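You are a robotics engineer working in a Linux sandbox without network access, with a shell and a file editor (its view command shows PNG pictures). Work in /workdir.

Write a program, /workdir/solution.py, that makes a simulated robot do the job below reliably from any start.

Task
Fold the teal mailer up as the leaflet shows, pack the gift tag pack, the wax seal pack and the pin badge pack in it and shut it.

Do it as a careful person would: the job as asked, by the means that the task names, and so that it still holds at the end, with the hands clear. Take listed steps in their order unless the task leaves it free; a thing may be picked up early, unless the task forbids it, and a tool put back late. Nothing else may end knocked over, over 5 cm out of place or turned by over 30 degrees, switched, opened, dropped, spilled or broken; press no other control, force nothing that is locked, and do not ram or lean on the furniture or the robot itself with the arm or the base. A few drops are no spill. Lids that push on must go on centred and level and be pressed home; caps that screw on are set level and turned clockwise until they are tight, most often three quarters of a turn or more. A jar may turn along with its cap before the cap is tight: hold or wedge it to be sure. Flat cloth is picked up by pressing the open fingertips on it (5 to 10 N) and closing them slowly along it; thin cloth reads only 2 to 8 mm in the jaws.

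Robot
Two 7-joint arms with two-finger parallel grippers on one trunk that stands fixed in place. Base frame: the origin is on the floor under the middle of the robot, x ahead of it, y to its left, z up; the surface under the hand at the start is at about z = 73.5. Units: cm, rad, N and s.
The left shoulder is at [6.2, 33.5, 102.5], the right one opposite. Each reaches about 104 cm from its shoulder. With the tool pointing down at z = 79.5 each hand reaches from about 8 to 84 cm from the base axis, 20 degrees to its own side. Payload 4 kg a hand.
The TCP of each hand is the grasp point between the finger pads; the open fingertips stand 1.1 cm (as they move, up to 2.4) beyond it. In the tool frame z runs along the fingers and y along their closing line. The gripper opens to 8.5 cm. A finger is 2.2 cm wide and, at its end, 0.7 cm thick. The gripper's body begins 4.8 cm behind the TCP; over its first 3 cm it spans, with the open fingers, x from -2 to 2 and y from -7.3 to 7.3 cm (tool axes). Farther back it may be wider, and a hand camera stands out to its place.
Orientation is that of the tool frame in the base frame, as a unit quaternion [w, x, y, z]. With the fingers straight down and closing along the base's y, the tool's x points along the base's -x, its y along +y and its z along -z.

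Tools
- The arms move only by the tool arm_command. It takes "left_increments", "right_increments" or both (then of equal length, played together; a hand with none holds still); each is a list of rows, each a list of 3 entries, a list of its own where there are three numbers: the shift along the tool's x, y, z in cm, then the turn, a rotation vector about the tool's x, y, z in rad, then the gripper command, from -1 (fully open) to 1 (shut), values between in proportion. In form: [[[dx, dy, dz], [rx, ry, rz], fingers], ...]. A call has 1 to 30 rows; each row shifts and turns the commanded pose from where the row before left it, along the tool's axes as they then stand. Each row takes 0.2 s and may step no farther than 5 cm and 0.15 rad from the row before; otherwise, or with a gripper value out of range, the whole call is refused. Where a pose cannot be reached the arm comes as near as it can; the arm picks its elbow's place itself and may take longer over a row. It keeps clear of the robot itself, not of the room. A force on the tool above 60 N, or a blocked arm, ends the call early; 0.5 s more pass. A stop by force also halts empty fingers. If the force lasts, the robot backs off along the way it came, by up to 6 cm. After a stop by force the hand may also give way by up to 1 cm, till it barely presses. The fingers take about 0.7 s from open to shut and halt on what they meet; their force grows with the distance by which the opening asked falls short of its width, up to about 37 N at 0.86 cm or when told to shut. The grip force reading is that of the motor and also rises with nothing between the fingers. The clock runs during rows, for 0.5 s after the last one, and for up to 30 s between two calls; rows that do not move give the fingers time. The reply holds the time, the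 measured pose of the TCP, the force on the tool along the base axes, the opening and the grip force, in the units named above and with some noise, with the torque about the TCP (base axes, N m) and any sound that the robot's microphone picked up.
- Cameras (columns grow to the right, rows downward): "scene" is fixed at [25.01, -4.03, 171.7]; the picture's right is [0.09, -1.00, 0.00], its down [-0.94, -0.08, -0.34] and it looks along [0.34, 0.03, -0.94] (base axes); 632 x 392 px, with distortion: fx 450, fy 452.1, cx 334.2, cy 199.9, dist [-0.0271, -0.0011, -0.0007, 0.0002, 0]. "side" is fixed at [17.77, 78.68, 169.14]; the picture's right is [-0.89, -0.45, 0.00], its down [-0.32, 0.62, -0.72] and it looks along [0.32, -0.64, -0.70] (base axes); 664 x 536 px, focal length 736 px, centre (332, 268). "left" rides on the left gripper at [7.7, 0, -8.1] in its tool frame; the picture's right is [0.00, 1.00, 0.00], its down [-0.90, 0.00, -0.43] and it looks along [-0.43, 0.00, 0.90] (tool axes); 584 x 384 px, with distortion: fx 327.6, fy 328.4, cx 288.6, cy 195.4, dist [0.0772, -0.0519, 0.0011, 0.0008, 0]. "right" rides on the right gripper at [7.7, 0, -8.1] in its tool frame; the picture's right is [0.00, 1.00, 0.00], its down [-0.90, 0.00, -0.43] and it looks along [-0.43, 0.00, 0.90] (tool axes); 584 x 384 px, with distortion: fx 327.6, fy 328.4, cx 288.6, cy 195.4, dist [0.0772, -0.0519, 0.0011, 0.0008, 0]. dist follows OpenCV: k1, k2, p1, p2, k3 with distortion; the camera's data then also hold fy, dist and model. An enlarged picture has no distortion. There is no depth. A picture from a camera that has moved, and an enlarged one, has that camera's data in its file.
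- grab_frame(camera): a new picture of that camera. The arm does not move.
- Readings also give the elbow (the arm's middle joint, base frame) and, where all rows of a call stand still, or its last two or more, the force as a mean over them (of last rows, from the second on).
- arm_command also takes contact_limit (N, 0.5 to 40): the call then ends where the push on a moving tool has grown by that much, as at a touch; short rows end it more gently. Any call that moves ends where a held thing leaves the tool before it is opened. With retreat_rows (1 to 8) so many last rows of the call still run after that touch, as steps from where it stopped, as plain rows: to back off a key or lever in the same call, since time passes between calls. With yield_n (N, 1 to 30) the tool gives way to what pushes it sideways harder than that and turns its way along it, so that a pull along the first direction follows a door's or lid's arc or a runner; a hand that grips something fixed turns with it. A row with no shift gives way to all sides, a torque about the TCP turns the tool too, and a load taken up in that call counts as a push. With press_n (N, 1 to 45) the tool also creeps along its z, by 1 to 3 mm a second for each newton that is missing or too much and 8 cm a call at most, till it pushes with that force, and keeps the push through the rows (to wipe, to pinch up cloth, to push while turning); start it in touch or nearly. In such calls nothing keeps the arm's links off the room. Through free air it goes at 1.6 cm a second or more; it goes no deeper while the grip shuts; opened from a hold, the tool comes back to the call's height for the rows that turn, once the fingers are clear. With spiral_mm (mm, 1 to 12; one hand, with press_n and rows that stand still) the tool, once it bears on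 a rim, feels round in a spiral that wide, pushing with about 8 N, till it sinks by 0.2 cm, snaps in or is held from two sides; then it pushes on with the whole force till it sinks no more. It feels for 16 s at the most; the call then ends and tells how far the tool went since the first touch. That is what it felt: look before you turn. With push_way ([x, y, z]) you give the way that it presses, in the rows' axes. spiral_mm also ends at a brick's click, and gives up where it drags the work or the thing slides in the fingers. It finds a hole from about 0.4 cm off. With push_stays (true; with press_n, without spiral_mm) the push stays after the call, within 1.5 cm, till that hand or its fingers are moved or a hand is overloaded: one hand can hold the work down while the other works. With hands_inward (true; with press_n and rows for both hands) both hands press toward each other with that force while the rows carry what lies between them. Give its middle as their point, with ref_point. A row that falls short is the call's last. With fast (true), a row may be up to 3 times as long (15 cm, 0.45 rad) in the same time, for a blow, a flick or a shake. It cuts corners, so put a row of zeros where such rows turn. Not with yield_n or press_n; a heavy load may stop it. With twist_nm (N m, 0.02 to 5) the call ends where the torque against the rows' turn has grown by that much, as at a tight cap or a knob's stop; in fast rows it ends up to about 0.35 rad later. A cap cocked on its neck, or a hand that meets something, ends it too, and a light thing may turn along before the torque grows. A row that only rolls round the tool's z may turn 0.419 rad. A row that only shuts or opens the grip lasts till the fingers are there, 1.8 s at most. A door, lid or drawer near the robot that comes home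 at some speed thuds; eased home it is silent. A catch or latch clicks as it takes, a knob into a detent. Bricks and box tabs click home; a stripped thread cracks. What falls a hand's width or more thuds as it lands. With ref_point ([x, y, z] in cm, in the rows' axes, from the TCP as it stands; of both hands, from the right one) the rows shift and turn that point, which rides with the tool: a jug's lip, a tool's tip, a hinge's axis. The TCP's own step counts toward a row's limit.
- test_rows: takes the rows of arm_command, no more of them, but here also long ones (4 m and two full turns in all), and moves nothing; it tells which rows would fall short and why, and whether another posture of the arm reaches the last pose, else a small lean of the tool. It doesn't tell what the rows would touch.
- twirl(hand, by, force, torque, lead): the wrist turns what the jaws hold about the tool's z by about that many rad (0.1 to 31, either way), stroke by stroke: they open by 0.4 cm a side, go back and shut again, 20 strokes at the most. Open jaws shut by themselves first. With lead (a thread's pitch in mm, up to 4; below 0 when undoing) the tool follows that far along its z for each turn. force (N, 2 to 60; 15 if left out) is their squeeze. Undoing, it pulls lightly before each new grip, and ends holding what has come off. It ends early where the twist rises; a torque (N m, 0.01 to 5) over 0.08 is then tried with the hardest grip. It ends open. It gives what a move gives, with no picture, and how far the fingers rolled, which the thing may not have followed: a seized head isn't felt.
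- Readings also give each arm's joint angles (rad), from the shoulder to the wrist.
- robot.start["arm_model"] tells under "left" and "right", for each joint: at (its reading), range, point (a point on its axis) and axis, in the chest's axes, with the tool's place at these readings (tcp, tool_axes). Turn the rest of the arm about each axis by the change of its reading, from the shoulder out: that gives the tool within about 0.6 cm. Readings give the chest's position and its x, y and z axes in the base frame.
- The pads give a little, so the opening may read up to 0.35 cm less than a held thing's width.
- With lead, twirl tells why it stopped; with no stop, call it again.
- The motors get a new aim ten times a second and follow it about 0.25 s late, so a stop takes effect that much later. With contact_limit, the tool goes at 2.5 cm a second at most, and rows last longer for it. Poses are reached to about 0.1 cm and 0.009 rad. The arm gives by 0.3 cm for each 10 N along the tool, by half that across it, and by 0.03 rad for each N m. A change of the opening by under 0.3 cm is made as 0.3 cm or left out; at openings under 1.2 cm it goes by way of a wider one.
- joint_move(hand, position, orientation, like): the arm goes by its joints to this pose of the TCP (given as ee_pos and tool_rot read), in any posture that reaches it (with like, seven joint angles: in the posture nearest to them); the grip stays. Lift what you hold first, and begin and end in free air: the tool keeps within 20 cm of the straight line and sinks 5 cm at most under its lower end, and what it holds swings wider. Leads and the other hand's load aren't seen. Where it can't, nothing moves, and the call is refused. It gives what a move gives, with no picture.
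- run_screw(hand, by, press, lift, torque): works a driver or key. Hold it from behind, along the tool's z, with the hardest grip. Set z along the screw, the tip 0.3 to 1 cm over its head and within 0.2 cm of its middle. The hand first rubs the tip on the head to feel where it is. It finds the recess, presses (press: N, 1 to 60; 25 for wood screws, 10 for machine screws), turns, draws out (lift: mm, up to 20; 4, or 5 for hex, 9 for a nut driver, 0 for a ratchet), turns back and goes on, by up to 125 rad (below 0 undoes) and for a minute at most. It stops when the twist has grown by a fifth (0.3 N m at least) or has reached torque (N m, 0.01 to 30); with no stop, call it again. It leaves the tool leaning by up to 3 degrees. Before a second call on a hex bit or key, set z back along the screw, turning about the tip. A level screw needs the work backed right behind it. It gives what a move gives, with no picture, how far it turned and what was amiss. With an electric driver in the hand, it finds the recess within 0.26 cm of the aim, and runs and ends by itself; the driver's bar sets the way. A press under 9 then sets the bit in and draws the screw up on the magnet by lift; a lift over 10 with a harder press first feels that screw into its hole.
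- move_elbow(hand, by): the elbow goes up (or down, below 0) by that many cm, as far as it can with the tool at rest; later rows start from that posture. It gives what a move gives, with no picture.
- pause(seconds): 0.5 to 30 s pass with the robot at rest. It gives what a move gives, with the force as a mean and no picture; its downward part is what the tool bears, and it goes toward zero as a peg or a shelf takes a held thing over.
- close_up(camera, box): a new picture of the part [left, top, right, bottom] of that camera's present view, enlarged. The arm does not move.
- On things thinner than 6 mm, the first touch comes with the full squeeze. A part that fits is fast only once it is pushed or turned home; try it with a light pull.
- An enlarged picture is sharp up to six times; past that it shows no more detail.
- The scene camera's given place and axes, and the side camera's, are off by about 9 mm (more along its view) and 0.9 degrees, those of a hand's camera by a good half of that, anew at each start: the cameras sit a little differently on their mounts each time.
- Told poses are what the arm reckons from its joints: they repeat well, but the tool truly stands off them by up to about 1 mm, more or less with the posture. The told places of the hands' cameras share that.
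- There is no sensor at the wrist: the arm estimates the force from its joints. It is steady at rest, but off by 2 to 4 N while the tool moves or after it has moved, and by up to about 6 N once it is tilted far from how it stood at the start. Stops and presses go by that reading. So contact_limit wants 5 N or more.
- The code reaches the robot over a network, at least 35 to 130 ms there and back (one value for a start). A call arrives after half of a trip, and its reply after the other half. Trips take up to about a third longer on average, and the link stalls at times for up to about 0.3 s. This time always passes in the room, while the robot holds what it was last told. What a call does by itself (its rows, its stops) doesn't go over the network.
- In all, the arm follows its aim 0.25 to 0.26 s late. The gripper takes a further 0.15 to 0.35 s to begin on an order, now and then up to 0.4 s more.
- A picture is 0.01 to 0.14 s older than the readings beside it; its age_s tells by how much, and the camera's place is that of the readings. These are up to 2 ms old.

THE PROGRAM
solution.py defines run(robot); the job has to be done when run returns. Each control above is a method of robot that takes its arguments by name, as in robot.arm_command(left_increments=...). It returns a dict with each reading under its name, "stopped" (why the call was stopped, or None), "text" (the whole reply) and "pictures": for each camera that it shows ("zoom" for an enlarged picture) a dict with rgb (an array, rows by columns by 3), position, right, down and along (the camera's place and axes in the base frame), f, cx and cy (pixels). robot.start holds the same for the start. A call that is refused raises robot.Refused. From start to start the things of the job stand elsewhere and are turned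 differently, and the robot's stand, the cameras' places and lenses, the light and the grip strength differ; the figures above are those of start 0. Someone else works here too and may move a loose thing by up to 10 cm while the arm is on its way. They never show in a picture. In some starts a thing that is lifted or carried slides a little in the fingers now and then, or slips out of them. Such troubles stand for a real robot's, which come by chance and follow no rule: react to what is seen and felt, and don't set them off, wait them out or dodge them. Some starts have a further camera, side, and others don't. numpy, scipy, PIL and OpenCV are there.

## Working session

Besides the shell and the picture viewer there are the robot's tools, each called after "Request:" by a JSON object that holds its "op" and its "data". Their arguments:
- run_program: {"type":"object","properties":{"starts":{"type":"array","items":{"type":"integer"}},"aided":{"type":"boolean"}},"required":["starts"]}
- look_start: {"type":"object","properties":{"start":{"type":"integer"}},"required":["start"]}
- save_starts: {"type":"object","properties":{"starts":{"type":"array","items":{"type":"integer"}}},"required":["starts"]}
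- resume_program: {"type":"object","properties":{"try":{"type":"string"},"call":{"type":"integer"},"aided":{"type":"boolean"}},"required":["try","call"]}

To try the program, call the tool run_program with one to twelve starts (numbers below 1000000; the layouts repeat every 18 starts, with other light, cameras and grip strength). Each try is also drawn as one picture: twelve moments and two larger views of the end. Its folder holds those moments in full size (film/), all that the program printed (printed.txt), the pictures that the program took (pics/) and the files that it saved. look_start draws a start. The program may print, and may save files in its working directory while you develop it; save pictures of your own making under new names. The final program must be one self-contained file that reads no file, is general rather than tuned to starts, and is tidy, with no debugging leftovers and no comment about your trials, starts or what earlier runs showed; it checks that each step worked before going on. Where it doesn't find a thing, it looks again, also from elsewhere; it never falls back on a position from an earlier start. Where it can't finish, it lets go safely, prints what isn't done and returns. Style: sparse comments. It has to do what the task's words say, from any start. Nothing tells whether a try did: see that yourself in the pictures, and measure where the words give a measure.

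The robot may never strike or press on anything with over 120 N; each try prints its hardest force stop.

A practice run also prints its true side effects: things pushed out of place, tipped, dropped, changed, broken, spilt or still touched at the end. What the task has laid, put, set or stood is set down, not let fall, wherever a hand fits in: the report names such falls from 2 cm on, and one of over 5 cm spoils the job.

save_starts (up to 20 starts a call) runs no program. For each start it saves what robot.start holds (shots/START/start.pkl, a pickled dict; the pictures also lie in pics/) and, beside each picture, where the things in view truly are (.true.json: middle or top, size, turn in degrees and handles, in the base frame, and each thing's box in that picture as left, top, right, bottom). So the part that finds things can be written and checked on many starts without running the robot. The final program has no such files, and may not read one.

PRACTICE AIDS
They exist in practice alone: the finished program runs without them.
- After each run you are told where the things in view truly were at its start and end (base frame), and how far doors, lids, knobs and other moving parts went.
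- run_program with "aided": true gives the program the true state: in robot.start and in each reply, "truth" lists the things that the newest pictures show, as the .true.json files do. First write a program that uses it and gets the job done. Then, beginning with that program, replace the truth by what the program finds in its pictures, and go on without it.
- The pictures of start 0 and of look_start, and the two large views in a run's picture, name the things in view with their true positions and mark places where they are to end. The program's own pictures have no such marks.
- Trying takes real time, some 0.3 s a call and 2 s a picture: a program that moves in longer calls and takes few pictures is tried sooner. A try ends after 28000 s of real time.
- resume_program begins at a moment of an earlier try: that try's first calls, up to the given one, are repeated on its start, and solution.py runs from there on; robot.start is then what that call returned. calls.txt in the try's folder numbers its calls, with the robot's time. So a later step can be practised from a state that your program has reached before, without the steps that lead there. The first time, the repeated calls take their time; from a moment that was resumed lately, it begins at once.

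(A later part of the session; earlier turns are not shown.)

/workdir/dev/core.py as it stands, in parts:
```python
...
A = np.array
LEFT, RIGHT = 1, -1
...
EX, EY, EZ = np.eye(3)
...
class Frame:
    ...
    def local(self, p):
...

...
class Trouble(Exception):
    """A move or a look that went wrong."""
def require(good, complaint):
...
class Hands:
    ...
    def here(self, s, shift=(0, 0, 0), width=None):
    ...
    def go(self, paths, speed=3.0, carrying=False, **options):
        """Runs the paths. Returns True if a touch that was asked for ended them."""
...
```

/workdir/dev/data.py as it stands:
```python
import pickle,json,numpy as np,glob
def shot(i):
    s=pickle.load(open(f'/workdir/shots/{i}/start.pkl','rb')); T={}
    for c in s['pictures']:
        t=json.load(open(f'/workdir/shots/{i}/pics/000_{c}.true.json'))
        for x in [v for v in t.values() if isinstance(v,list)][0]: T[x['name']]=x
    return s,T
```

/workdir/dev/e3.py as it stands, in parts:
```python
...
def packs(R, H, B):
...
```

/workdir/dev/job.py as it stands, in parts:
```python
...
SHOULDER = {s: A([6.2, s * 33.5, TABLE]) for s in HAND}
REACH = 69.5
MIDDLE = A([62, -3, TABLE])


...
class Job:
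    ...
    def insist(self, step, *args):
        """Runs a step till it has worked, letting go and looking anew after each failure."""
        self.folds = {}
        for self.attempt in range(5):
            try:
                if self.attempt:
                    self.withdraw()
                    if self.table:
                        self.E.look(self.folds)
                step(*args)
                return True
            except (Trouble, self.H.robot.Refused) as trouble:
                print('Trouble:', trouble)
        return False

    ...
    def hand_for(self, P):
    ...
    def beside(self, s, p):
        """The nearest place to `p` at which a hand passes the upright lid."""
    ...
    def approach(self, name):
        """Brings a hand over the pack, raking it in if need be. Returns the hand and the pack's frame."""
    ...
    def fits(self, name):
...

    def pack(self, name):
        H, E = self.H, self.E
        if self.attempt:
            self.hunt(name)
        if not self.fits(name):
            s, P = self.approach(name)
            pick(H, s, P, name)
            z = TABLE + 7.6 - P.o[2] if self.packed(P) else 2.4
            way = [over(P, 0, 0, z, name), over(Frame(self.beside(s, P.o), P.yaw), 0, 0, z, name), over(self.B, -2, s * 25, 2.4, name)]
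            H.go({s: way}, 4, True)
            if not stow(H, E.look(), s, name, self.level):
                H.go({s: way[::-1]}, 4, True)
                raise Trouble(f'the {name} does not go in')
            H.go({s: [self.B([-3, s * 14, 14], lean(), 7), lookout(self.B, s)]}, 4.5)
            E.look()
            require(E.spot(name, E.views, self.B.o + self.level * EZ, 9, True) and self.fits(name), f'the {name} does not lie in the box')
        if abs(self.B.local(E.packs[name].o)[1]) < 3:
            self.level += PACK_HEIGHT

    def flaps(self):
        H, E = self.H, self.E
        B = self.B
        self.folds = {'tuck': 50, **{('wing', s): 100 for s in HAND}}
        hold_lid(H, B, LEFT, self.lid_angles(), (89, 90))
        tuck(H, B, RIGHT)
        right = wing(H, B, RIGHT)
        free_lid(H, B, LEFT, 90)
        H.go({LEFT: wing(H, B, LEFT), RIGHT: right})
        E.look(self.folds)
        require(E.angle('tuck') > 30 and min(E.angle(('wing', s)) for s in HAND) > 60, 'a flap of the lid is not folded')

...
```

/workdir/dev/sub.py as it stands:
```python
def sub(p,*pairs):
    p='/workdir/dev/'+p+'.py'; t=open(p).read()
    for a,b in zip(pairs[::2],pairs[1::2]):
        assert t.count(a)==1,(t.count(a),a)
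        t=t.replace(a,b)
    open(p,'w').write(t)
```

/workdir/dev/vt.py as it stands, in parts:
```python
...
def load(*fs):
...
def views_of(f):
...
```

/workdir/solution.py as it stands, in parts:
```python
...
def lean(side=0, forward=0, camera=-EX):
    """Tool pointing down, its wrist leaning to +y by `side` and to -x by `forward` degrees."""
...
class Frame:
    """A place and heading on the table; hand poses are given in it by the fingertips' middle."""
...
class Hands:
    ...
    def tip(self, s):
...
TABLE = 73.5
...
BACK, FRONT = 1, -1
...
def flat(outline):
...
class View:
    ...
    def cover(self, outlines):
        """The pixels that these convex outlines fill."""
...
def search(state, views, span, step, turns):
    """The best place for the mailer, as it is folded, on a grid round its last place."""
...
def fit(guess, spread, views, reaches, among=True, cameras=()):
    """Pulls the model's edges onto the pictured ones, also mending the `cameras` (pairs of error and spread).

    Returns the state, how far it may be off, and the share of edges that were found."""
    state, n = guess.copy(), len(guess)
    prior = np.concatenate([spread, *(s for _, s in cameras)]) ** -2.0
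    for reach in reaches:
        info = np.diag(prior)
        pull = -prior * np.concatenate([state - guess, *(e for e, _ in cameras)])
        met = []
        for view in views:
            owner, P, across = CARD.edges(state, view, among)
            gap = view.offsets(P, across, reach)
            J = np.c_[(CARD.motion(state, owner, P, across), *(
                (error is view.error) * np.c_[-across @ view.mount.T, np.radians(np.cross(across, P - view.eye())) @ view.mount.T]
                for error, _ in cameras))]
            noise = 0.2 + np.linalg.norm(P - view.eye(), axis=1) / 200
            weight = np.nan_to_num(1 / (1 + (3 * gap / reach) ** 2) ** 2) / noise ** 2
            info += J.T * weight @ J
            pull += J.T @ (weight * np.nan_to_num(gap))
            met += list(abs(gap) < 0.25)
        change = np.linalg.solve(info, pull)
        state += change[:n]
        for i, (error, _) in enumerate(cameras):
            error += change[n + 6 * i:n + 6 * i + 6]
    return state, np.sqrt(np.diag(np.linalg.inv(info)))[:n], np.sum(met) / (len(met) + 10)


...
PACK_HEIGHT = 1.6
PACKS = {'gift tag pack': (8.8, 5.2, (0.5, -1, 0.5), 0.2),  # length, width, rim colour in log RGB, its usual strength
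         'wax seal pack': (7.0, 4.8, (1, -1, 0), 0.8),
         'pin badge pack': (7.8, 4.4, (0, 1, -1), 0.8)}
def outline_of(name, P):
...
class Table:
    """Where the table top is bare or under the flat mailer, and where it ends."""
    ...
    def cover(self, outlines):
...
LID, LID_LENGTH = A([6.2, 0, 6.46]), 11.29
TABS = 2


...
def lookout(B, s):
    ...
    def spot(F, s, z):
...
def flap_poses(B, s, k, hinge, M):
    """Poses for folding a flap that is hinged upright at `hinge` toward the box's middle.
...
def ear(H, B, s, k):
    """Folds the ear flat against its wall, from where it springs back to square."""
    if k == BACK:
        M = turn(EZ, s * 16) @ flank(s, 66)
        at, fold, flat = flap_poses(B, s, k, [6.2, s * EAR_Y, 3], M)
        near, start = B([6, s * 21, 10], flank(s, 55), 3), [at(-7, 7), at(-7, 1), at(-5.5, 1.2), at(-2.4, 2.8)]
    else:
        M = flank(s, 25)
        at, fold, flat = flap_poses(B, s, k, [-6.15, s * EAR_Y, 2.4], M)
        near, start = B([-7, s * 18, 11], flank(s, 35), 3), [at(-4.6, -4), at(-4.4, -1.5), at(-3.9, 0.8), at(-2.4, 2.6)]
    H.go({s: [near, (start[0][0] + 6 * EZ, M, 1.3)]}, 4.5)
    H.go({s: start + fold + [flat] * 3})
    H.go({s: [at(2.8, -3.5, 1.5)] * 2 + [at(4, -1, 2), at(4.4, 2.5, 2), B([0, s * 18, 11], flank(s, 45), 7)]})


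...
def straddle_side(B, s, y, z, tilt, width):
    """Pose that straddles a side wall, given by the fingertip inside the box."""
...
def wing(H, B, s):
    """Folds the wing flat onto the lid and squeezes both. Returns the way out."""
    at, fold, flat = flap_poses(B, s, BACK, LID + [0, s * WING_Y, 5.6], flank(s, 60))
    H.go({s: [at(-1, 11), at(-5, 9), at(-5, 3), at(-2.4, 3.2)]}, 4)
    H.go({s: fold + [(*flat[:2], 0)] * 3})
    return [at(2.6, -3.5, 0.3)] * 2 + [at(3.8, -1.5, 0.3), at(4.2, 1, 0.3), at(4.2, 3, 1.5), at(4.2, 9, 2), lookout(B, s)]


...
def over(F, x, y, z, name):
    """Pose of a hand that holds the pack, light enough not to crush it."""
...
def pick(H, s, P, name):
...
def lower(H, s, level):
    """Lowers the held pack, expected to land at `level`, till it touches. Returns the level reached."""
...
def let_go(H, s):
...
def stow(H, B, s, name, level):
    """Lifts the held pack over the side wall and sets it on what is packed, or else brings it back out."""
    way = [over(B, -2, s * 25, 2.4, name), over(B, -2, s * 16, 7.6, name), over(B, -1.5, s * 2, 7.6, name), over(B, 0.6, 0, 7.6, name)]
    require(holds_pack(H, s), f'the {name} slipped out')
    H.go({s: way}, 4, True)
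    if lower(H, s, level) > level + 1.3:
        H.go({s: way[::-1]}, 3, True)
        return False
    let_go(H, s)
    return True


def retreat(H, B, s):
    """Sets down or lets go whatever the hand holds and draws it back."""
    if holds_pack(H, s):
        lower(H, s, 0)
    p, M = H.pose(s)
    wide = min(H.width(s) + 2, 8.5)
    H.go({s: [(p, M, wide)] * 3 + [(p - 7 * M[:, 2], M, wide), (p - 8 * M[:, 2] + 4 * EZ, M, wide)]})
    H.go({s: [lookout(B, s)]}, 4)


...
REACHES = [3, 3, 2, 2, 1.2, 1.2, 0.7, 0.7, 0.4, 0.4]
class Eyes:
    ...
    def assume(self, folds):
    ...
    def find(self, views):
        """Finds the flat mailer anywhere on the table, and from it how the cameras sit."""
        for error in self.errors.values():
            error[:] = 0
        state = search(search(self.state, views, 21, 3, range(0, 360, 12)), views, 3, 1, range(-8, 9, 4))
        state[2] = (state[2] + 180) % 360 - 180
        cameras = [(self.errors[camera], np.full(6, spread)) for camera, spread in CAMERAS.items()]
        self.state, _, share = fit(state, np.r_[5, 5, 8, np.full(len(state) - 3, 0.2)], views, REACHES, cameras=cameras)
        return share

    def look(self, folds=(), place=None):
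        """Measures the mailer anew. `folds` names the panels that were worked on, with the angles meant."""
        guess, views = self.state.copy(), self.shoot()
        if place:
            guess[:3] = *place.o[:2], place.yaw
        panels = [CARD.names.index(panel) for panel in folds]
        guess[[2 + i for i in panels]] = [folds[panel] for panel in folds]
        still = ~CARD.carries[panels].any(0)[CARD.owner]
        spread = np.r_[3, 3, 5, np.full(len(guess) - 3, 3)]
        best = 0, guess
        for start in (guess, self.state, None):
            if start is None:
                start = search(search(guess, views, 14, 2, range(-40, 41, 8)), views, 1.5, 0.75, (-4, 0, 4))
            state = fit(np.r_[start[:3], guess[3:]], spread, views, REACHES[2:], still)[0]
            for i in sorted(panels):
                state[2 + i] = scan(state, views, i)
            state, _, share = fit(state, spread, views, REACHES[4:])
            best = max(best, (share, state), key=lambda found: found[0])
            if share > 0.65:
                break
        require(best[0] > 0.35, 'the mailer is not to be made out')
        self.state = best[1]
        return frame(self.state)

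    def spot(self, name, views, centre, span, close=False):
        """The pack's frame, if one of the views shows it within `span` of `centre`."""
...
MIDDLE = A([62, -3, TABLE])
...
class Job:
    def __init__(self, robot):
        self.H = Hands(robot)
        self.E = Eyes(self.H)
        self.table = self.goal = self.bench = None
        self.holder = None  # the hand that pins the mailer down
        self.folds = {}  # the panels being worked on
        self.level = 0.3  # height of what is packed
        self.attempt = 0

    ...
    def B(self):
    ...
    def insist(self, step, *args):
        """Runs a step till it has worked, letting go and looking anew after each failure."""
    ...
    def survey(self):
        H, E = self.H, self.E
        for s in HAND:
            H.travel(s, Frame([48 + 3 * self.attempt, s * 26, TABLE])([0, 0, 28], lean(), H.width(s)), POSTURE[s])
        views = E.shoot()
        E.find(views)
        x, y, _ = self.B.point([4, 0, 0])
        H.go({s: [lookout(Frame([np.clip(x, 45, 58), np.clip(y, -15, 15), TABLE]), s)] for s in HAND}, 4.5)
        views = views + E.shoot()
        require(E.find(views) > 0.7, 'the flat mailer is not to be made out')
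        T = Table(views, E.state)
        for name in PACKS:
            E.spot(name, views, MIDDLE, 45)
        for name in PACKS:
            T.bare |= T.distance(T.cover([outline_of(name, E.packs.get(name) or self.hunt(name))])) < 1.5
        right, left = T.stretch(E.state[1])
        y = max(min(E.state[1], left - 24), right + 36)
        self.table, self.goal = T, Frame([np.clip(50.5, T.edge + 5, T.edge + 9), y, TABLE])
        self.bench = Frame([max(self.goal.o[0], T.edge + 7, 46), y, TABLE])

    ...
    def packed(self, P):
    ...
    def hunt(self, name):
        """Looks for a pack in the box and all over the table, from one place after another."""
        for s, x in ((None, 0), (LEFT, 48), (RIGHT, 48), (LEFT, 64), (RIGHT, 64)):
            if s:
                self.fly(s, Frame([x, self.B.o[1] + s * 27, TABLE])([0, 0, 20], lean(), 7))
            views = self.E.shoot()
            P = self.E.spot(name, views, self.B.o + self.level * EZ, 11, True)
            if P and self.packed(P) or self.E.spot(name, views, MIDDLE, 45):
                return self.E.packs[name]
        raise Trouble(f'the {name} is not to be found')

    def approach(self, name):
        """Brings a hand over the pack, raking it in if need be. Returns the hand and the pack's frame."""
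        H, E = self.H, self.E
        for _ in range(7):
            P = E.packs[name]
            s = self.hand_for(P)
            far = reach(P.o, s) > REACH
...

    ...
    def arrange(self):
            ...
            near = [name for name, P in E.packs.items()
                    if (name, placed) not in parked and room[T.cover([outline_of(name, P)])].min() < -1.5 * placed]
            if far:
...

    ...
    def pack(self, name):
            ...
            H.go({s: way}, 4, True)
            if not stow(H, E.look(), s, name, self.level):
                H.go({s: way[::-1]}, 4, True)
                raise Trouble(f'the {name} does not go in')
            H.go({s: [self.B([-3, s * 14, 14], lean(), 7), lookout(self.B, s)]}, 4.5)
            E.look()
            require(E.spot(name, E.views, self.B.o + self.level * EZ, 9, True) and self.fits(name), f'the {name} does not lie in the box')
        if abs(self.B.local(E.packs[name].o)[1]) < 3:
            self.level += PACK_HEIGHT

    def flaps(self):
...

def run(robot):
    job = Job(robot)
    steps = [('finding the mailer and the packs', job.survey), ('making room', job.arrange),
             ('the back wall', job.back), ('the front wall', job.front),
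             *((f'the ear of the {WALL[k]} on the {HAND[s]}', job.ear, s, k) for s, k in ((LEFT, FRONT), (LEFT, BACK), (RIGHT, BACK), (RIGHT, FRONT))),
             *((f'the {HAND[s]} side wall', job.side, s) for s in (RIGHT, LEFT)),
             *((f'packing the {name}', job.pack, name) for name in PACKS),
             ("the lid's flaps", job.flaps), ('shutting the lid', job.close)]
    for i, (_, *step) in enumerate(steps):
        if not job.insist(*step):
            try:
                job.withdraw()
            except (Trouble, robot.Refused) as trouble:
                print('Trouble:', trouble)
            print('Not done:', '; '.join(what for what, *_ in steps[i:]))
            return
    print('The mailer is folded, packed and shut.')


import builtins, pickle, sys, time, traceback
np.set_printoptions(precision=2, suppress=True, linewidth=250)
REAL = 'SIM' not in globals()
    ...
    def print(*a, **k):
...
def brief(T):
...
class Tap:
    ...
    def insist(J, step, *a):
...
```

```bash
cd /workdir && python3 - <<'EOF'
exec(open('dev/sub.py').read())
sub('moves','''    """Lifts the held pack over the side wall and sets it on what is packed, or else brings it back out."""''',
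'''    """Lifts the held pack over the side wall and sets it on what is packed. Returns its level, or None if it would stick out."""''',
"""    if lower(H, s, level) > level + 1.3:
        H.go({s: way[::-1]}, 3, True)
        return False
    let_go(H, s)
    return True
""","""    level = lower(H, s, level)
    if level + PACK_HEIGHT > LID[2] - 0.5:
        H.go({s: way[::-1]}, 3, True)
        return None
    let_go(H, s)
    return max(level, FLOOR)
""",
"TABS = 2\n","TABS, FLOOR = 2, 0.3\n",
"at, fold, flat = flap_poses(B, s, k, [6.2,","at, fold, closed = flap_poses(B, s, k, [6.2,",
"at, fold, flat = flap_poses(B, s, k, [-6.15,","at, fold, closed = flap_poses(B, s, k, [-6.15,",
"start + fold + [flat] * 3","start + fold + [closed] * 3",
"at, fold, flat = flap_poses(B, s, BACK","at, fold, closed = flap_poses(B, s, BACK","[(*flat[:2], 0)]","[(*closed[:2], 0)]")
sub('job',"""            if not stow(H, E.look(), s, name, self.level):
                H.go({s: way[::-1]}, 4, True)
                raise Trouble(f'the {name} does not go in')
""","""            level = stow(H, E.look(), s, name, self.level)
            if not level:
                H.go({s: way[::-1]}, 4, True)
                raise Trouble(f'the {name} does not go in')
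""",
"require(E.spot(name, E.views, self.B.o + self.level * EZ, 9, True) and self.fits","require(E.spot(name, E.views, self.B.o + level * EZ, 9, True) and self.fits",
"""        if abs(self.B.local(E.packs[name].o)[1]) < 3:
            self.level += PACK_HEIGHT
""","""        self.level = max(self.level, E.packs[name].o[2] - TABLE + PACK_HEIGHT)
""",
"self.level = 0.3  #","self.level = FLOOR  #",
"""            P = self.E.spot(name, views, self.B.o + self.level * EZ, 11, True)
            if P and self.packed(P) or self.E.spot(name, views, MIDDLE, 45):
                return self.E.packs[name]
""","""            for level in np.arange(self.level, 0, -PACK_HEIGHT + 0.2):
                P = self.E.spot(name, views, self.B.o + level * EZ, 11, True)
                if P and self.packed(P):
                    return P
            if self.E.spot(name, views, MIDDLE, 45):
                return self.E.packs[name]
""",
"room[T.cover([outline_of(name, P)])].min() <","room[T.cover([outline_of(name, P)])].min(initial=0) <",
"""        T = Table(views, E.state)
""","""        T = Table(views, E.state)
        require(T.bare.mean() > 0.2, 'the table is not to be made out')
""",
"self.state, _, share = fit(","self.state, share = fit(","state, _, share = fit(state, spread, views, REACHES[4:])","state, share = fit(state, spread, views, REACHES[4:])")
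sub('see',"Returns the state, how far it may be off, and the share","Returns the state and the share","    return state, np.sqrt(np.diag(np.linalg.inv(info)))[:n], np.sum","    return state, np.sum")
s=open('dev/core.py').read()
open('dev/core.py','w').write('"""Folds the teal mailer, packs the three packs in it and shuts it. Lengths are in cm, angles in degrees."""\n'+s)
import pickle,re,numpy as np
log=open('runs/025_start47/log.txt').read()
n=int(re.search(r"== pack \('gift tag pack',\) #(\d+)",log).group(1)); print(n); print('\n'.join(l[:100] for l in log.split('\n') if 'spot' in l and 'approach' in l))
V,st=pickle.load(open(f'runs/025_start47/v{n:03d}.pkl','rb'))[:2]
err={c:v['error'].round(3).tolist() for c,v in zip(('left','right','scene'),V)}
open('dev/t_drop.py','w').write(f'''

def run(robot):
    global stow
    R = Tap(robot); J = Job(R); J.E.state = A({st.round(2).tolist()})
    for c, e in {err}.items(): J.E.errors[c][:] = e
    J.table = type('T', (), dict(edge=44.9)); J.E.assume({{(p, LEFT): a for p, a in zip(('outer', 'top', 'inner'), (90, 82, 98))}})
    J.E.look()
    for n in PACKS: J.E.spot(n, J.E.views, MIDDLE, 45) or J.hunt(n)
    real = stow
    def stow(H, B, s, name, level):
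        if name[:3] not in DROPS: return real(H, B, s, name, level)
        y = DROPS.pop(name[:3])
        H.go({{s: [over(B, -2, s * 16, 7.6, name), over(B, -1.5 if y > 2 else 0, s * y, 7.6, name)]}}, 4, True)
        H.go({{s: [H.here(s, width=6.5)] * 2}}); H.go({{s: [over(B, 0.6, 0, 9, name), H.here(s, [0, 0, 2], 0)]}})
        raise Trouble('dropped')
    for step in [(J.pack, n) for n in PACKS] + [(J.flaps,), (J.close,)]:
        ok = J.insist(*step); print(ok, J.level, [(k[:3], t['centre'], t['tilt']) for k, t in R.fresh.items() if k in PACKS])
        if not ok: break
    print('end', brief(R.fresh))
''')
EOF
./B tap t_drop; echo "DROPS = {'gif': 4.0}" >> solution.py; python3 - <<'EOF'
import sys; sys.path.insert(0,'/workdir/dev')
from vt import *
print([round(Table(*views_of(f)[:2]).bare.mean(),2) for f in sorted(glob.glob('runs/02[345]_*/v011.pkl'))])
EOF
```

```text
189
  spot #14 approach wax [ 78.8 -29.1] 44 
  spot #21 approach wax [ 73.1 -30.2] 52 
  spot #28 approach pin [ 78.6 -20.4] 12 
  spot #35 approach pin [ 70.7 -21.1] 10 
  spot #192 approach gif [60.2 29.5] 120 
  spot #212 approach wax [ 73.1 -30.2] 52 
  spot #232 approach pin [ 70.7 -21.1] 12 
1408 solution.py
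[np.float64(0.45), np.float64(0.44), np.float64(0.46), np.float64(0.4), np.float64(0.46), np.float64(0.44), np.float64(0.44), np.float64(0.42), np.float64(0.44), np.float64(0.42), np.float64(0.48), np.float64(0.46), np.float64(0.43), np.float64(0.48), np.float64(0.42), np.float64(0.4), np.float64(0.49), np.float64(0.44), np.float64(0.45), np.float64(0.42), np.float64(0.42), np.float64(0.55), np.float64(0.42), np.float64(0.42)]
```

Request:
{"op": "resume_program", "data": {"try": "025_start47", "call": 189, "aided": true}}

```text
start 47: the program ran to its end; ended at 412 s after 86 calls; force stops 0; side effects: order box left roll is still touched; order tags was dropped, not set down; gift tag pack was let fall 6 cm into its place; picture: runs/029_start47/film.png
truly, at the start (base frame, cm): teal mailer middle [56.9, -0.4, 73.6], turned -96.0 degrees; gift tag pack middle [60.1, 29.7, 74.3], turned 119.0 degrees; teal mailer inside top [57.3, -0.4, 73.8], turned -96.0 degrees; wax seal pack middle [78.6, -29.1, 74.3], turned 44.0 degrees; pin badge pack middle [78.5, -20.5, 74.3], turned 12.0 degrees; teal mailer left front ear middle [49.3, 12.1, 73.6], turned to -0.0 degrees (shut 90.0, open 0.0); teal mailer left wall top middle [58.6, 15.5, 73.6], turned to 0.0 degrees (shut 90.0, open 0.0); teal mailer left outer wall middle [58.2, 12.0, 73.6], turned to -0.0 degrees (shut 90.0, open 0.0); teal mailer left inner wall middle [59.0, 18.9, 73.6], turned to 0.0 degrees (shut 90.0, open 0.0); teal mailer right inner wall middle [54.8, -19.7, 73.6], turned to 0.0 degrees (shut 90.0, open 0.0); teal mailer right wall top middle [55.2, -16.3, 73.6], turned to 0.0 degrees (shut 90.0, open 0.0); teal mailer front wall middle [47.9, 0.6, 73.6], turned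 to 0.0 degrees (shut 90.0, open 0.0); teal mailer right outer wall middle [55.5, -12.8, 73.6], turned to -0.0 degrees (shut 90.0, open 0.0); teal mailer left back ear middle [67.0, 10.2, 73.6], turned to 0.0 degrees (shut 90.0, open 0.0); teal mailer right front ear middle [46.8, -11.0, 73.6], turned to -0.0 degrees (shut 90.0, open 0.0); teal mailer right back ear middle [64.5, -12.9, 73.6], turned to 0.0 degrees (shut 90.0, open 0.0)
truly, at the end (base frame, cm): teal mailer middle [48.6, 2.2, 73.6], turned -93.0 degrees; gift tag pack middle [47.8, 6.0, 74.6], turned 1.0 degrees; teal mailer inside top [49.0, 2.2, 73.8], turned -93.0 degrees; wax seal pack middle [73.1, -30.1, 74.3], turned 52.0 degrees; pin badge pack middle [70.5, -21.2, 74.3], turned 11.0 degrees; teal mailer left inner wall middle [49.0, 10.8, 76.8], turned to 85.7 degrees (shut 90.0, open 0.0); teal mailer left outer wall middle [49.0, 11.5, 76.8], turned to 89.6 degrees (shut 90.0, open 0.0); teal mailer left wall top middle [49.0, 11.2, 79.9], turned to 93.6 degrees (shut 90.0, open 0.0); teal mailer front wall middle [42.7, 2.5, 76.8], turned to 90.1 degrees (shut 90.0, open 0.0); teal mailer left front ear middle [45.8, 11.3, 76.7], turned to 89.5 degrees (shut 90.0, open 0.0); teal mailer left back ear middle [52.3, 11.0, 76.7], turned to 89.5 degrees (shut 90.0, open 0.0); teal mailer back wall middle [54.5, 1.9, 76.8], turned to 89.5 degrees (shut 90.0, open 0.0); teal mailer lid middle [54.7, 1.9, 85.7], turned to -0.8 degrees (shut 90.0, open 0.0); teal mailer right inner wall middle [48.2, -6.4, 77.0], turned to 98.5 degrees (shut 90.0, open 0.0); teal mailer right wall top middle [48.2, -6.8, 80.0], turned to 80.8 degrees (shut 90.0, open 0.0); teal mailer right front ear middle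 [44.9, -6.7, 76.7], turned to 89.5 degrees (shut 90.0, open 0.0)
truly, parts that move: teal mailer left front ear turns from 90 (shut) to 0 (open) degrees: -0 at the start, -41.9 to 172 on the way, 89.5 at the end; teal mailer left wall top turns from 90 (shut) to 0 (open) degrees: 0 at the start, 0 to 99.5 on the way, 93.6 at the end; teal mailer left outer wall turns from 90 (shut) to 0 (open) degrees: -0 at the start, -9.1 to 90.5 on the way, 89.6 at the end; teal mailer left inner wall turns from 90 (shut) to 0 (open) degrees: 0 at the start, 0 to 100.3 on the way, 85.7 at the end; teal mailer right inner wall turns from 90 (shut) to 0 (open) degrees: 0 at the start, 0 to 104.3 on the way, 98.5 at the end; teal mailer right wall top turns from 90 (shut) to 0 (open) degrees: 0 at the start, -0.5 to 98.8 on the way, 80.8 at the end; teal mailer front wall turns from 90 (shut) to 0 (open) degrees: 0 at the start, 0 to 154 on the way, 90.1 at the end; teal mailer right outer wall turns from 90 (shut) to 0 (open) degrees: -0 at the start, -0.1 to 91.1 on the way, 89.6 at the end
```

```bash
cd /workdir && cut -c1-150 $(ls -d runs/0* | tail -1)/log.txt | grep -v '^look' | head -70
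```

```text
  spot #4 run gif [60.  29.4] 122 err[-0.1 -0.3] 3
  spot #4 run wax [ 73.2 -30.2] 52 err[ 0.1 -0.1] 0
  spot #4 run pin [ 70.6 -21.2] 10 err[ 0.1 -0. ] -1
== pack ('gift tag pack',) #4 t=303
  spot #7 approach gif [60.3 29.5] 120 err[ 0.2 -0.2] 1
Trouble: dropped
  spot #30 hunt gif [48.2  3.1] 2 err[ 0.2 -0.2] -1
  spot #33 approach gif [47.9  3. ] 0 err[-0.1 -0.3] -3
  #35 pack.pick  stopped in row 3 (left hand): the force on the tool changed by as much as was asked; the commanded pose now lies on the row's line, a
Trouble: no room beside the pack
  spot #47 hunt gif [47.9  3.9] 2 err[-0.  -0.2] 0
  spot #50 approach gif [47.8  3.8] 0 err[-0.1 -0.3] -2
  #52 pack.pick  stopped in row 4 (left hand): the force on the tool changed by as much as was asked; the commanded pose now lies on the row's line, a
Trouble: no room beside the pack
  spot #64 hunt gif [47.9  4.9] 2 err[ 0.1 -0.2] 1
  spot #67 approach gif [47.7  4.8] 2 err[-0.1 -0.3] 1
  #69 pack.pick  stopped in row 4 (left hand): the force on the tool changed by as much as was asked; the commanded pose now lies on the row's line, a
Trouble: no room beside the pack
  spot #81 hunt gif [48.   5.7] 0 err[ 0.2 -0.1] -1
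  spot #84 approach gif [47.7  5.6] 0 err[-0.1 -0.2] -1
  #86 pack.pick  stopped in row 4 (left hand): the force on the tool changed by as much as was asked; the commanded pose now lies on the row's line, a
Trouble: no room beside the pack
False 0.3 [('gif', [47.8, 6.0, 74.6], 0), ('wax', [73.1, -30.1, 74.3], 0), ('pin', [70.5, -21.2, 74.3], 0)]
end [48.6,2.2,-3] bw=90 fw=90 lbe=90 lfe=90 liw=86 low=90 lwt=94 rfe=90 riw=98 rwt=81
```

```bash
cd /workdir && python3 - <<'EOF'
exec(open('dev/sub.py').read())
sub('moves','''def retreat(H, B, s):''','''def nudge(H, B, s, level, y):
    """Slips a finger down inside the side wall and pushes the pack that lies at `level` in, till it ends at `y`."""
    above = B([-2, s * 18, 15], lean(s * 25, 5, [-1, -s, 0]), 3)
    H.go({s: [above, straddle_side(B, s, 8.3, 8.5, 0, 3), straddle_side(B, s, 8.3, level + 2.4, 0, 3)]}, 4)
    H.go({s: [straddle_side(B, s, 8.3, level + 0.8, 0, 3)]}, 0.5, contact_limit=6)
    wide = min(8.4, 16.2 - 1.7 * y)
    H.go({s: [straddle_side(B, s, y + 0.7, H.tip(s)[2] - TABLE, 0, wide)] * 2}, 0.8)
    H.go({s: [straddle_side(B, s, y + 1.2, 9, 0, wide), above, lookout(B, s)]}, 4)


def retreat(H, B, s):''')
s=open('dev/job.py').read()
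a=s.index("    def pack(self, name):"); b=s.index("    def flaps(self):")
s=s[:a]+'''    def centre(self, name):
        """Pushes a pack that fell into the box to the middle. Returns False if it lies beside the others and stays there."""
        P = self.E.packs[name]
        y, rim = abs(self.B.local(P.o)[1]), abs(self.B.local(outline_of(name, P))[:, 1]).max()
        aside = self.level > 1 and y > 3.5
        if y > 1.5:
            nudge(self.H, self.B, self.hand_for(P), *((FLOOR, 6.5) if aside else (self.level, rim - y)))
            require(abs(self.E.look().local(self.hunt(name).o)[1]) < 1.8 or aside, f'the {name} lies too near the wall')
        return not aside

    def pack(self, name):
        H, E = self.H, self.E
        fallen = self.attempt and self.packed(self.hunt(name))
        if not fallen or self.attempt < ATTEMPTS - 1 and self.centre(name):
            s, P = self.approach(name)
            pick(H, s, P, name)
            z = TABLE + 7.6 - P.o[2] if fallen else 2.4
            way = [over(P, 0, 0, z, name), over(Frame(self.beside(s, P.o), P.yaw), 0, 0, z, name), over(self.B, -2, s * 25, 2.4, name)]
            H.go({s: way}, 4, True)
            level = stow(H, E.look(), s, name, self.level)
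            if not level:
                H.go({s: way[::-1]}, 4, True)
                raise Trouble(f'the {name} does not go in')
            H.go({s: [self.B([-3, s * 14, 14], lean(), 7), lookout(self.B, s)]}, 4.5)
            E.look()
            require(E.spot(name, E.views, self.B.o + level * EZ, 9, True), f'the {name} is not to be seen in the box')
        require(self.fits(name), f'the {name} lies amiss in the box')
        self.level = max(self.level, E.packs[name].o[2] - TABLE + PACK_HEIGHT)

'''+s[b:]
open('dev/job.py','w').write(s)
sub('job',"for self.attempt in range(5):","for self.attempt in range(ATTEMPTS):","REACH = 69.5\n","REACH = 69.5\nATTEMPTS = 5\n")
EOF
./B tap t_drop; echo "DROPS = {'gif': 4.0, 'wax': 2.2, 'pin': 0}" >> solution.py
```

```text
1429 solution.py
```

Request:
{"op": "resume_program", "data": {"try": "025_start47", "call": 189, "aided": true}}

```text
start 47: the program ran to its end; ended at 582 s after 203 calls; force stops 0; side effects: order tags was dropped, not set down; order seals was dropped, not set down; gift tag pack was let fall 6 cm into its place; wax seal pack was let fall 5 cm into its place; picture: runs/030_start47/film.png
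truly, at the start (base frame, cm): teal mailer middle [56.9, -0.4, 73.6], turned -96.0 degrees; gift tag pack middle [60.1, 29.7, 74.3], turned 119.0 degrees; teal mailer inside top [57.3, -0.4, 73.8], turned -96.0 degrees; wax seal pack middle [78.6, -29.1, 74.3], turned 44.0 degrees; pin badge pack middle [78.5, -20.5, 74.3], turned 12.0 degrees; teal mailer left front ear middle [49.3, 12.1, 73.6], turned to -0.0 degrees (shut 90.0, open 0.0); teal mailer left wall top middle [58.6, 15.5, 73.6], turned to 0.0 degrees (shut 90.0, open 0.0); teal mailer left outer wall middle [58.2, 12.0, 73.6], turned to -0.0 degrees (shut 90.0, open 0.0); teal mailer left inner wall middle [59.0, 18.9, 73.6], turned to 0.0 degrees (shut 90.0, open 0.0); teal mailer right inner wall middle [54.8, -19.7, 73.6], turned to 0.0 degrees (shut 90.0, open 0.0); teal mailer right wall top middle [55.2, -16.3, 73.6], turned to 0.0 degrees (shut 90.0, open 0.0); teal mailer front wall middle [47.9, 0.6, 73.6], turned to 0.0 degrees (shut 90.0, open 0.0); teal mailer right outer wall middle [55.5, -12.8, 73.6], turned to -0.0 degrees (shut 90.0, open 0.0); teal mailer left back ear middle [67.0, 10.2, 73.6], turned to 0.0 degrees (shut 90.0, open 0.0); teal mailer right front ear middle [46.8, -11.0, 73.6], turned to -0.0 degrees (shut 90.0, open 0.0); teal mailer right back ear middle [64.5, -12.9, 73.6], turned to 0.0 degrees (shut 90.0, open 0.0)
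truly, at the end (base frame, cm): teal mailer middle [49.6, -1.1, 73.6], turned -91.0 degrees; gift tag pack middle [50.2, -1.1, 74.6], turned -1.0 degrees; teal mailer inside top [50.0, -1.2, 73.8], turned -91.0 degrees; teal mailer left wall top middle [49.7, 7.9, 80.0], turned to 80.2 degrees (shut 90.0, open 0.0); teal mailer right wall top middle [49.5, -10.2, 80.0], turned to 80.9 degrees (shut 90.0, open 0.0); teal mailer left outer wall middle [49.7, 8.2, 76.8], turned to 89.6 degrees (shut 90.0, open 0.0); teal mailer right outer wall middle [49.5, -10.5, 76.8], turned to 89.6 degrees (shut 90.0, open 0.0); teal mailer left inner wall middle [49.7, 7.5, 77.0], turned to 99.1 degrees (shut 90.0, open 0.0); teal mailer right inner wall middle [49.5, -9.8, 77.0], turned to 98.4 degrees (shut 90.0, open 0.0); teal mailer left lid wing middle [49.8, 7.0, 77.4], turned to 91.7 degrees (shut 90.0, open 0.0); teal mailer right lid wing middle [49.6, -8.8, 77.4], turned to 102.7 degrees (shut 90.0, open 0.0); folded white t-shirt middle [57.1, -45.9, 78.7], turned -90.0 degrees; teal mailer lid middle [49.6, -1.1, 79.7], turned to 91.3 degrees (shut 90.0, open 0.0); folded white t-shirt middle [57.7, -46.5, 76.6], turned -89.0 degrees; folded white t-shirt middle [58.0, -46.0, 74.5], turned -91.0 degrees; teal mailer front wall middle [43.7, -1.1, 76.8], turned to 89.3 degrees (shut 90.0, open 0.0)
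truly, parts that move: teal mailer left front ear turns from 90 (shut) to 0 (open) degrees: -0 at the start, -0 to 89.5 on the way, 89.5 at the end; teal mailer left wall top turns from 90 (shut) to 0 (open) degrees: 0 at the start, 0 to 80.2 on the way, 80.2 at the end; teal mailer left outer wall turns from 90 (shut) to 0 (open) degrees: -0 at the start, -0 to 89.6 on the way, 89.6 at the end; teal mailer left inner wall turns from 90 (shut) to 0 (open) degrees: 0 at the start, 0 to 99.2 on the way, 99.1 at the end; teal mailer right inner wall turns from 90 (shut) to 0 (open) degrees: 0 at the start, 0 to 98.5 on the way, 98.4 at the end; teal mailer right wall top turns from 90 (shut) to 0 (open) degrees: 0 at the start, 0 to 80.9 on the way, 80.9 at the end; teal mailer front wall turns from 90 (shut) to 0 (open) degrees: 0 at the start, 0 to 90.1 on the way, 89.3 at the end; teal mailer right outer wall turns from 90 (shut) to 0 (open) degrees: -0 at the start, -0 to 89.6 on the way, 89.6 at the end
```

```bash
cd /workdir && cut -c1-130 $(ls -d runs/0* | tail -1)/log.txt | grep -v -E '^look|approach|run ' | head -70; grep nudge $(ls -d runs/0* | tail -1)/calls_full.txt | sed -E 's/ (lbe|lfe|rbe|rfe|bw|fw|low|row)=[-0-9]+//g' | cut -c1-150 | head -8
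```

```text
== pack ('gift tag pack',) #4 t=303
Trouble: dropped
  spot #30 hunt gif [48.   3.1] 4 err[ 0.1 -0.1] -1
  spot #42 hunt gif [47.9 -1.5] 0 err[ 0.1 -0.2] -1
  spot #49 hunt gif [47.9 -1.4] 0 err[ 0.1 -0.1] -1
  #60 stow.lower  stopped in row 6 (right hand): the force on the tool changed by as much as was asked; the commanded pose now lie
  spot #66 pack gif [49.8 -1.4] 2 err[0.2 0.2] 0
True 2.119768527974435 [('gif', [49.6, -1.6, 74.6], 0), ('wax', [73.1, -30.1, 74.3], 0), ('pin', [70.5, -21.2, 74.3], 0)]
== pack ('wax seal pack',) #66 t=386
Trouble: dropped
  spot #92 hunt wax [47.7 -4. ] 12 err[ 0.2 -0.3] 1
  spot #104 hunt wax [47.4 -1.4] 14 err[0.2 0.1] -1
  #118 stow.lower  stopped in row 6 (right hand): the force on the tool changed by as much as was asked; the commanded pose now li
  spot #124 pack wax [49.8 -0.9] 0 err[0.1 0.3] -1
True 3.863973245322916 [('gif', [49.5, -1.2, 74.6], 0), ('wax', [49.7, -1.2, 76.2], 0), ('pin', [70.5, -21.2, 74.3], 0)]
== pack ('pin badge pack',) #124 t=461
Trouble: dropped
  spot #150 hunt pin [48.9 -1.1] 2 err[0.1 0.2] 0
  #164 stow.lower  stopped in row 6 (left hand): the force on the tool changed by as much as was asked; the commanded pose now lie
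  spot #170 pack pin [50.1 -0.7] 0 err[0.  0.4] 0
True 5.648566337575607 [('gif', [49.5, -1.2, 74.6], 0), ('wax', [49.7, -1.3, 76.2], 0), ('pin', [50.1, -1.1, 77.8], 0)]
== flaps  #170 t=525
True 5.648566337575607 [('gif', [49.6, -1.1, 74.6], 0), ('wax', [49.8, -1.2, 76.2], 0), ('pin', [50.2, -1.0, 77.8], 0)]
== close  #186 t=556
True 5.648566337575607 [('gif', [50.2, -1.1, 74.6], 0), ('wax', [50.3, -1.2, 76.2], 0), ('pin', [50.8, -1.1, 77.8], 0)]
end [49.6,-1.1,-1] fw=89 lfe=90 liw=99 llw=92 low=90 lwt=80 lid=91 rfe=90 riw=98 rlw=103 row=90 rwt=81
#31 centre.nudge t=343.1 [49.0,-0.8,0] liw=99 lwt=80 riw=98 |l [48.4  8.8 78.6] F[ 0 -2  1] w3.05 g0.0
#32 centre.nudge t=344.5 [49.0,-0.8,0] liw=99 lwt=80 riw=98 |l [48.4  8.8 76.9] F[-1 -1  1] w3.05 g0.1
#33 centre.nudge t=345.8 [49.0,-1.3,0] liw=99 lwt=80 riw=98 |l [48.6  6.8 75.8] F[-2  0  2] w8.48 g0.1
#34 centre.nudge t=349.8 [49.0,-1.3,0] liw=99 lwt=80 riw=98 rwt=81 |l [48.  23.5 93.3] F[ 1 -6 -1] w7.0 g0.1
#93 centre.nudge t=422.2 [49.0,-1.3,0] riw=98 rwt=81 |r [ 48.7 -11.1  80.3] F[-2 -1  0] w3.0 g0.1
#94 centre.nudge t=423.6 [49.0,-1.3,0] liw=99 riw=98 rwt=81 |r [ 48.7 -11.1  78.7] F[-2  0  0] w3.0 g0.0
#95 centre.nudge t=424.9 [49.0,-1.2,0] liw=99 riw=98 rwt=81 |r [48.9 -9.2 77.4] F[-1 -2  0] w8.43 g0.0
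#96 centre.nudge t=428.8 [49.0,-1.2,0] liw=99 lwt=80 riw=98 rwt=81 |r [ 48.4 -25.8  93.2] F[-1 -1  1] w7.03 g0.1
```

```bash
cd /workdir; ls; cat B; ./B tap; wc -l solution.py dev/core.py dev/see.py dev/moves.py dev/job.py; python3 -c "import ast;ast.parse(open('solution.py').read())"; grep -n DROPS solution.py
```

```text
B
C
L
R
S
__pycache__
dev
mont.py
old
pics
runs
shots
solution.py
start0
v
#!/bin/bash
cd /workdir; cat dev/core.py dev/see.py dev/moves.py dev/job.py > solution.py
for f in "$@"; do cat dev/$f.py >> solution.py; done; python3 -m py_compile solution.py && wc -l solution.py
1409 solution.py
  1409 solution.py
   160 dev/core.py
   359 dev/see.py
   363 dev/moves.py
   431 dev/job.py
  2722 total
```

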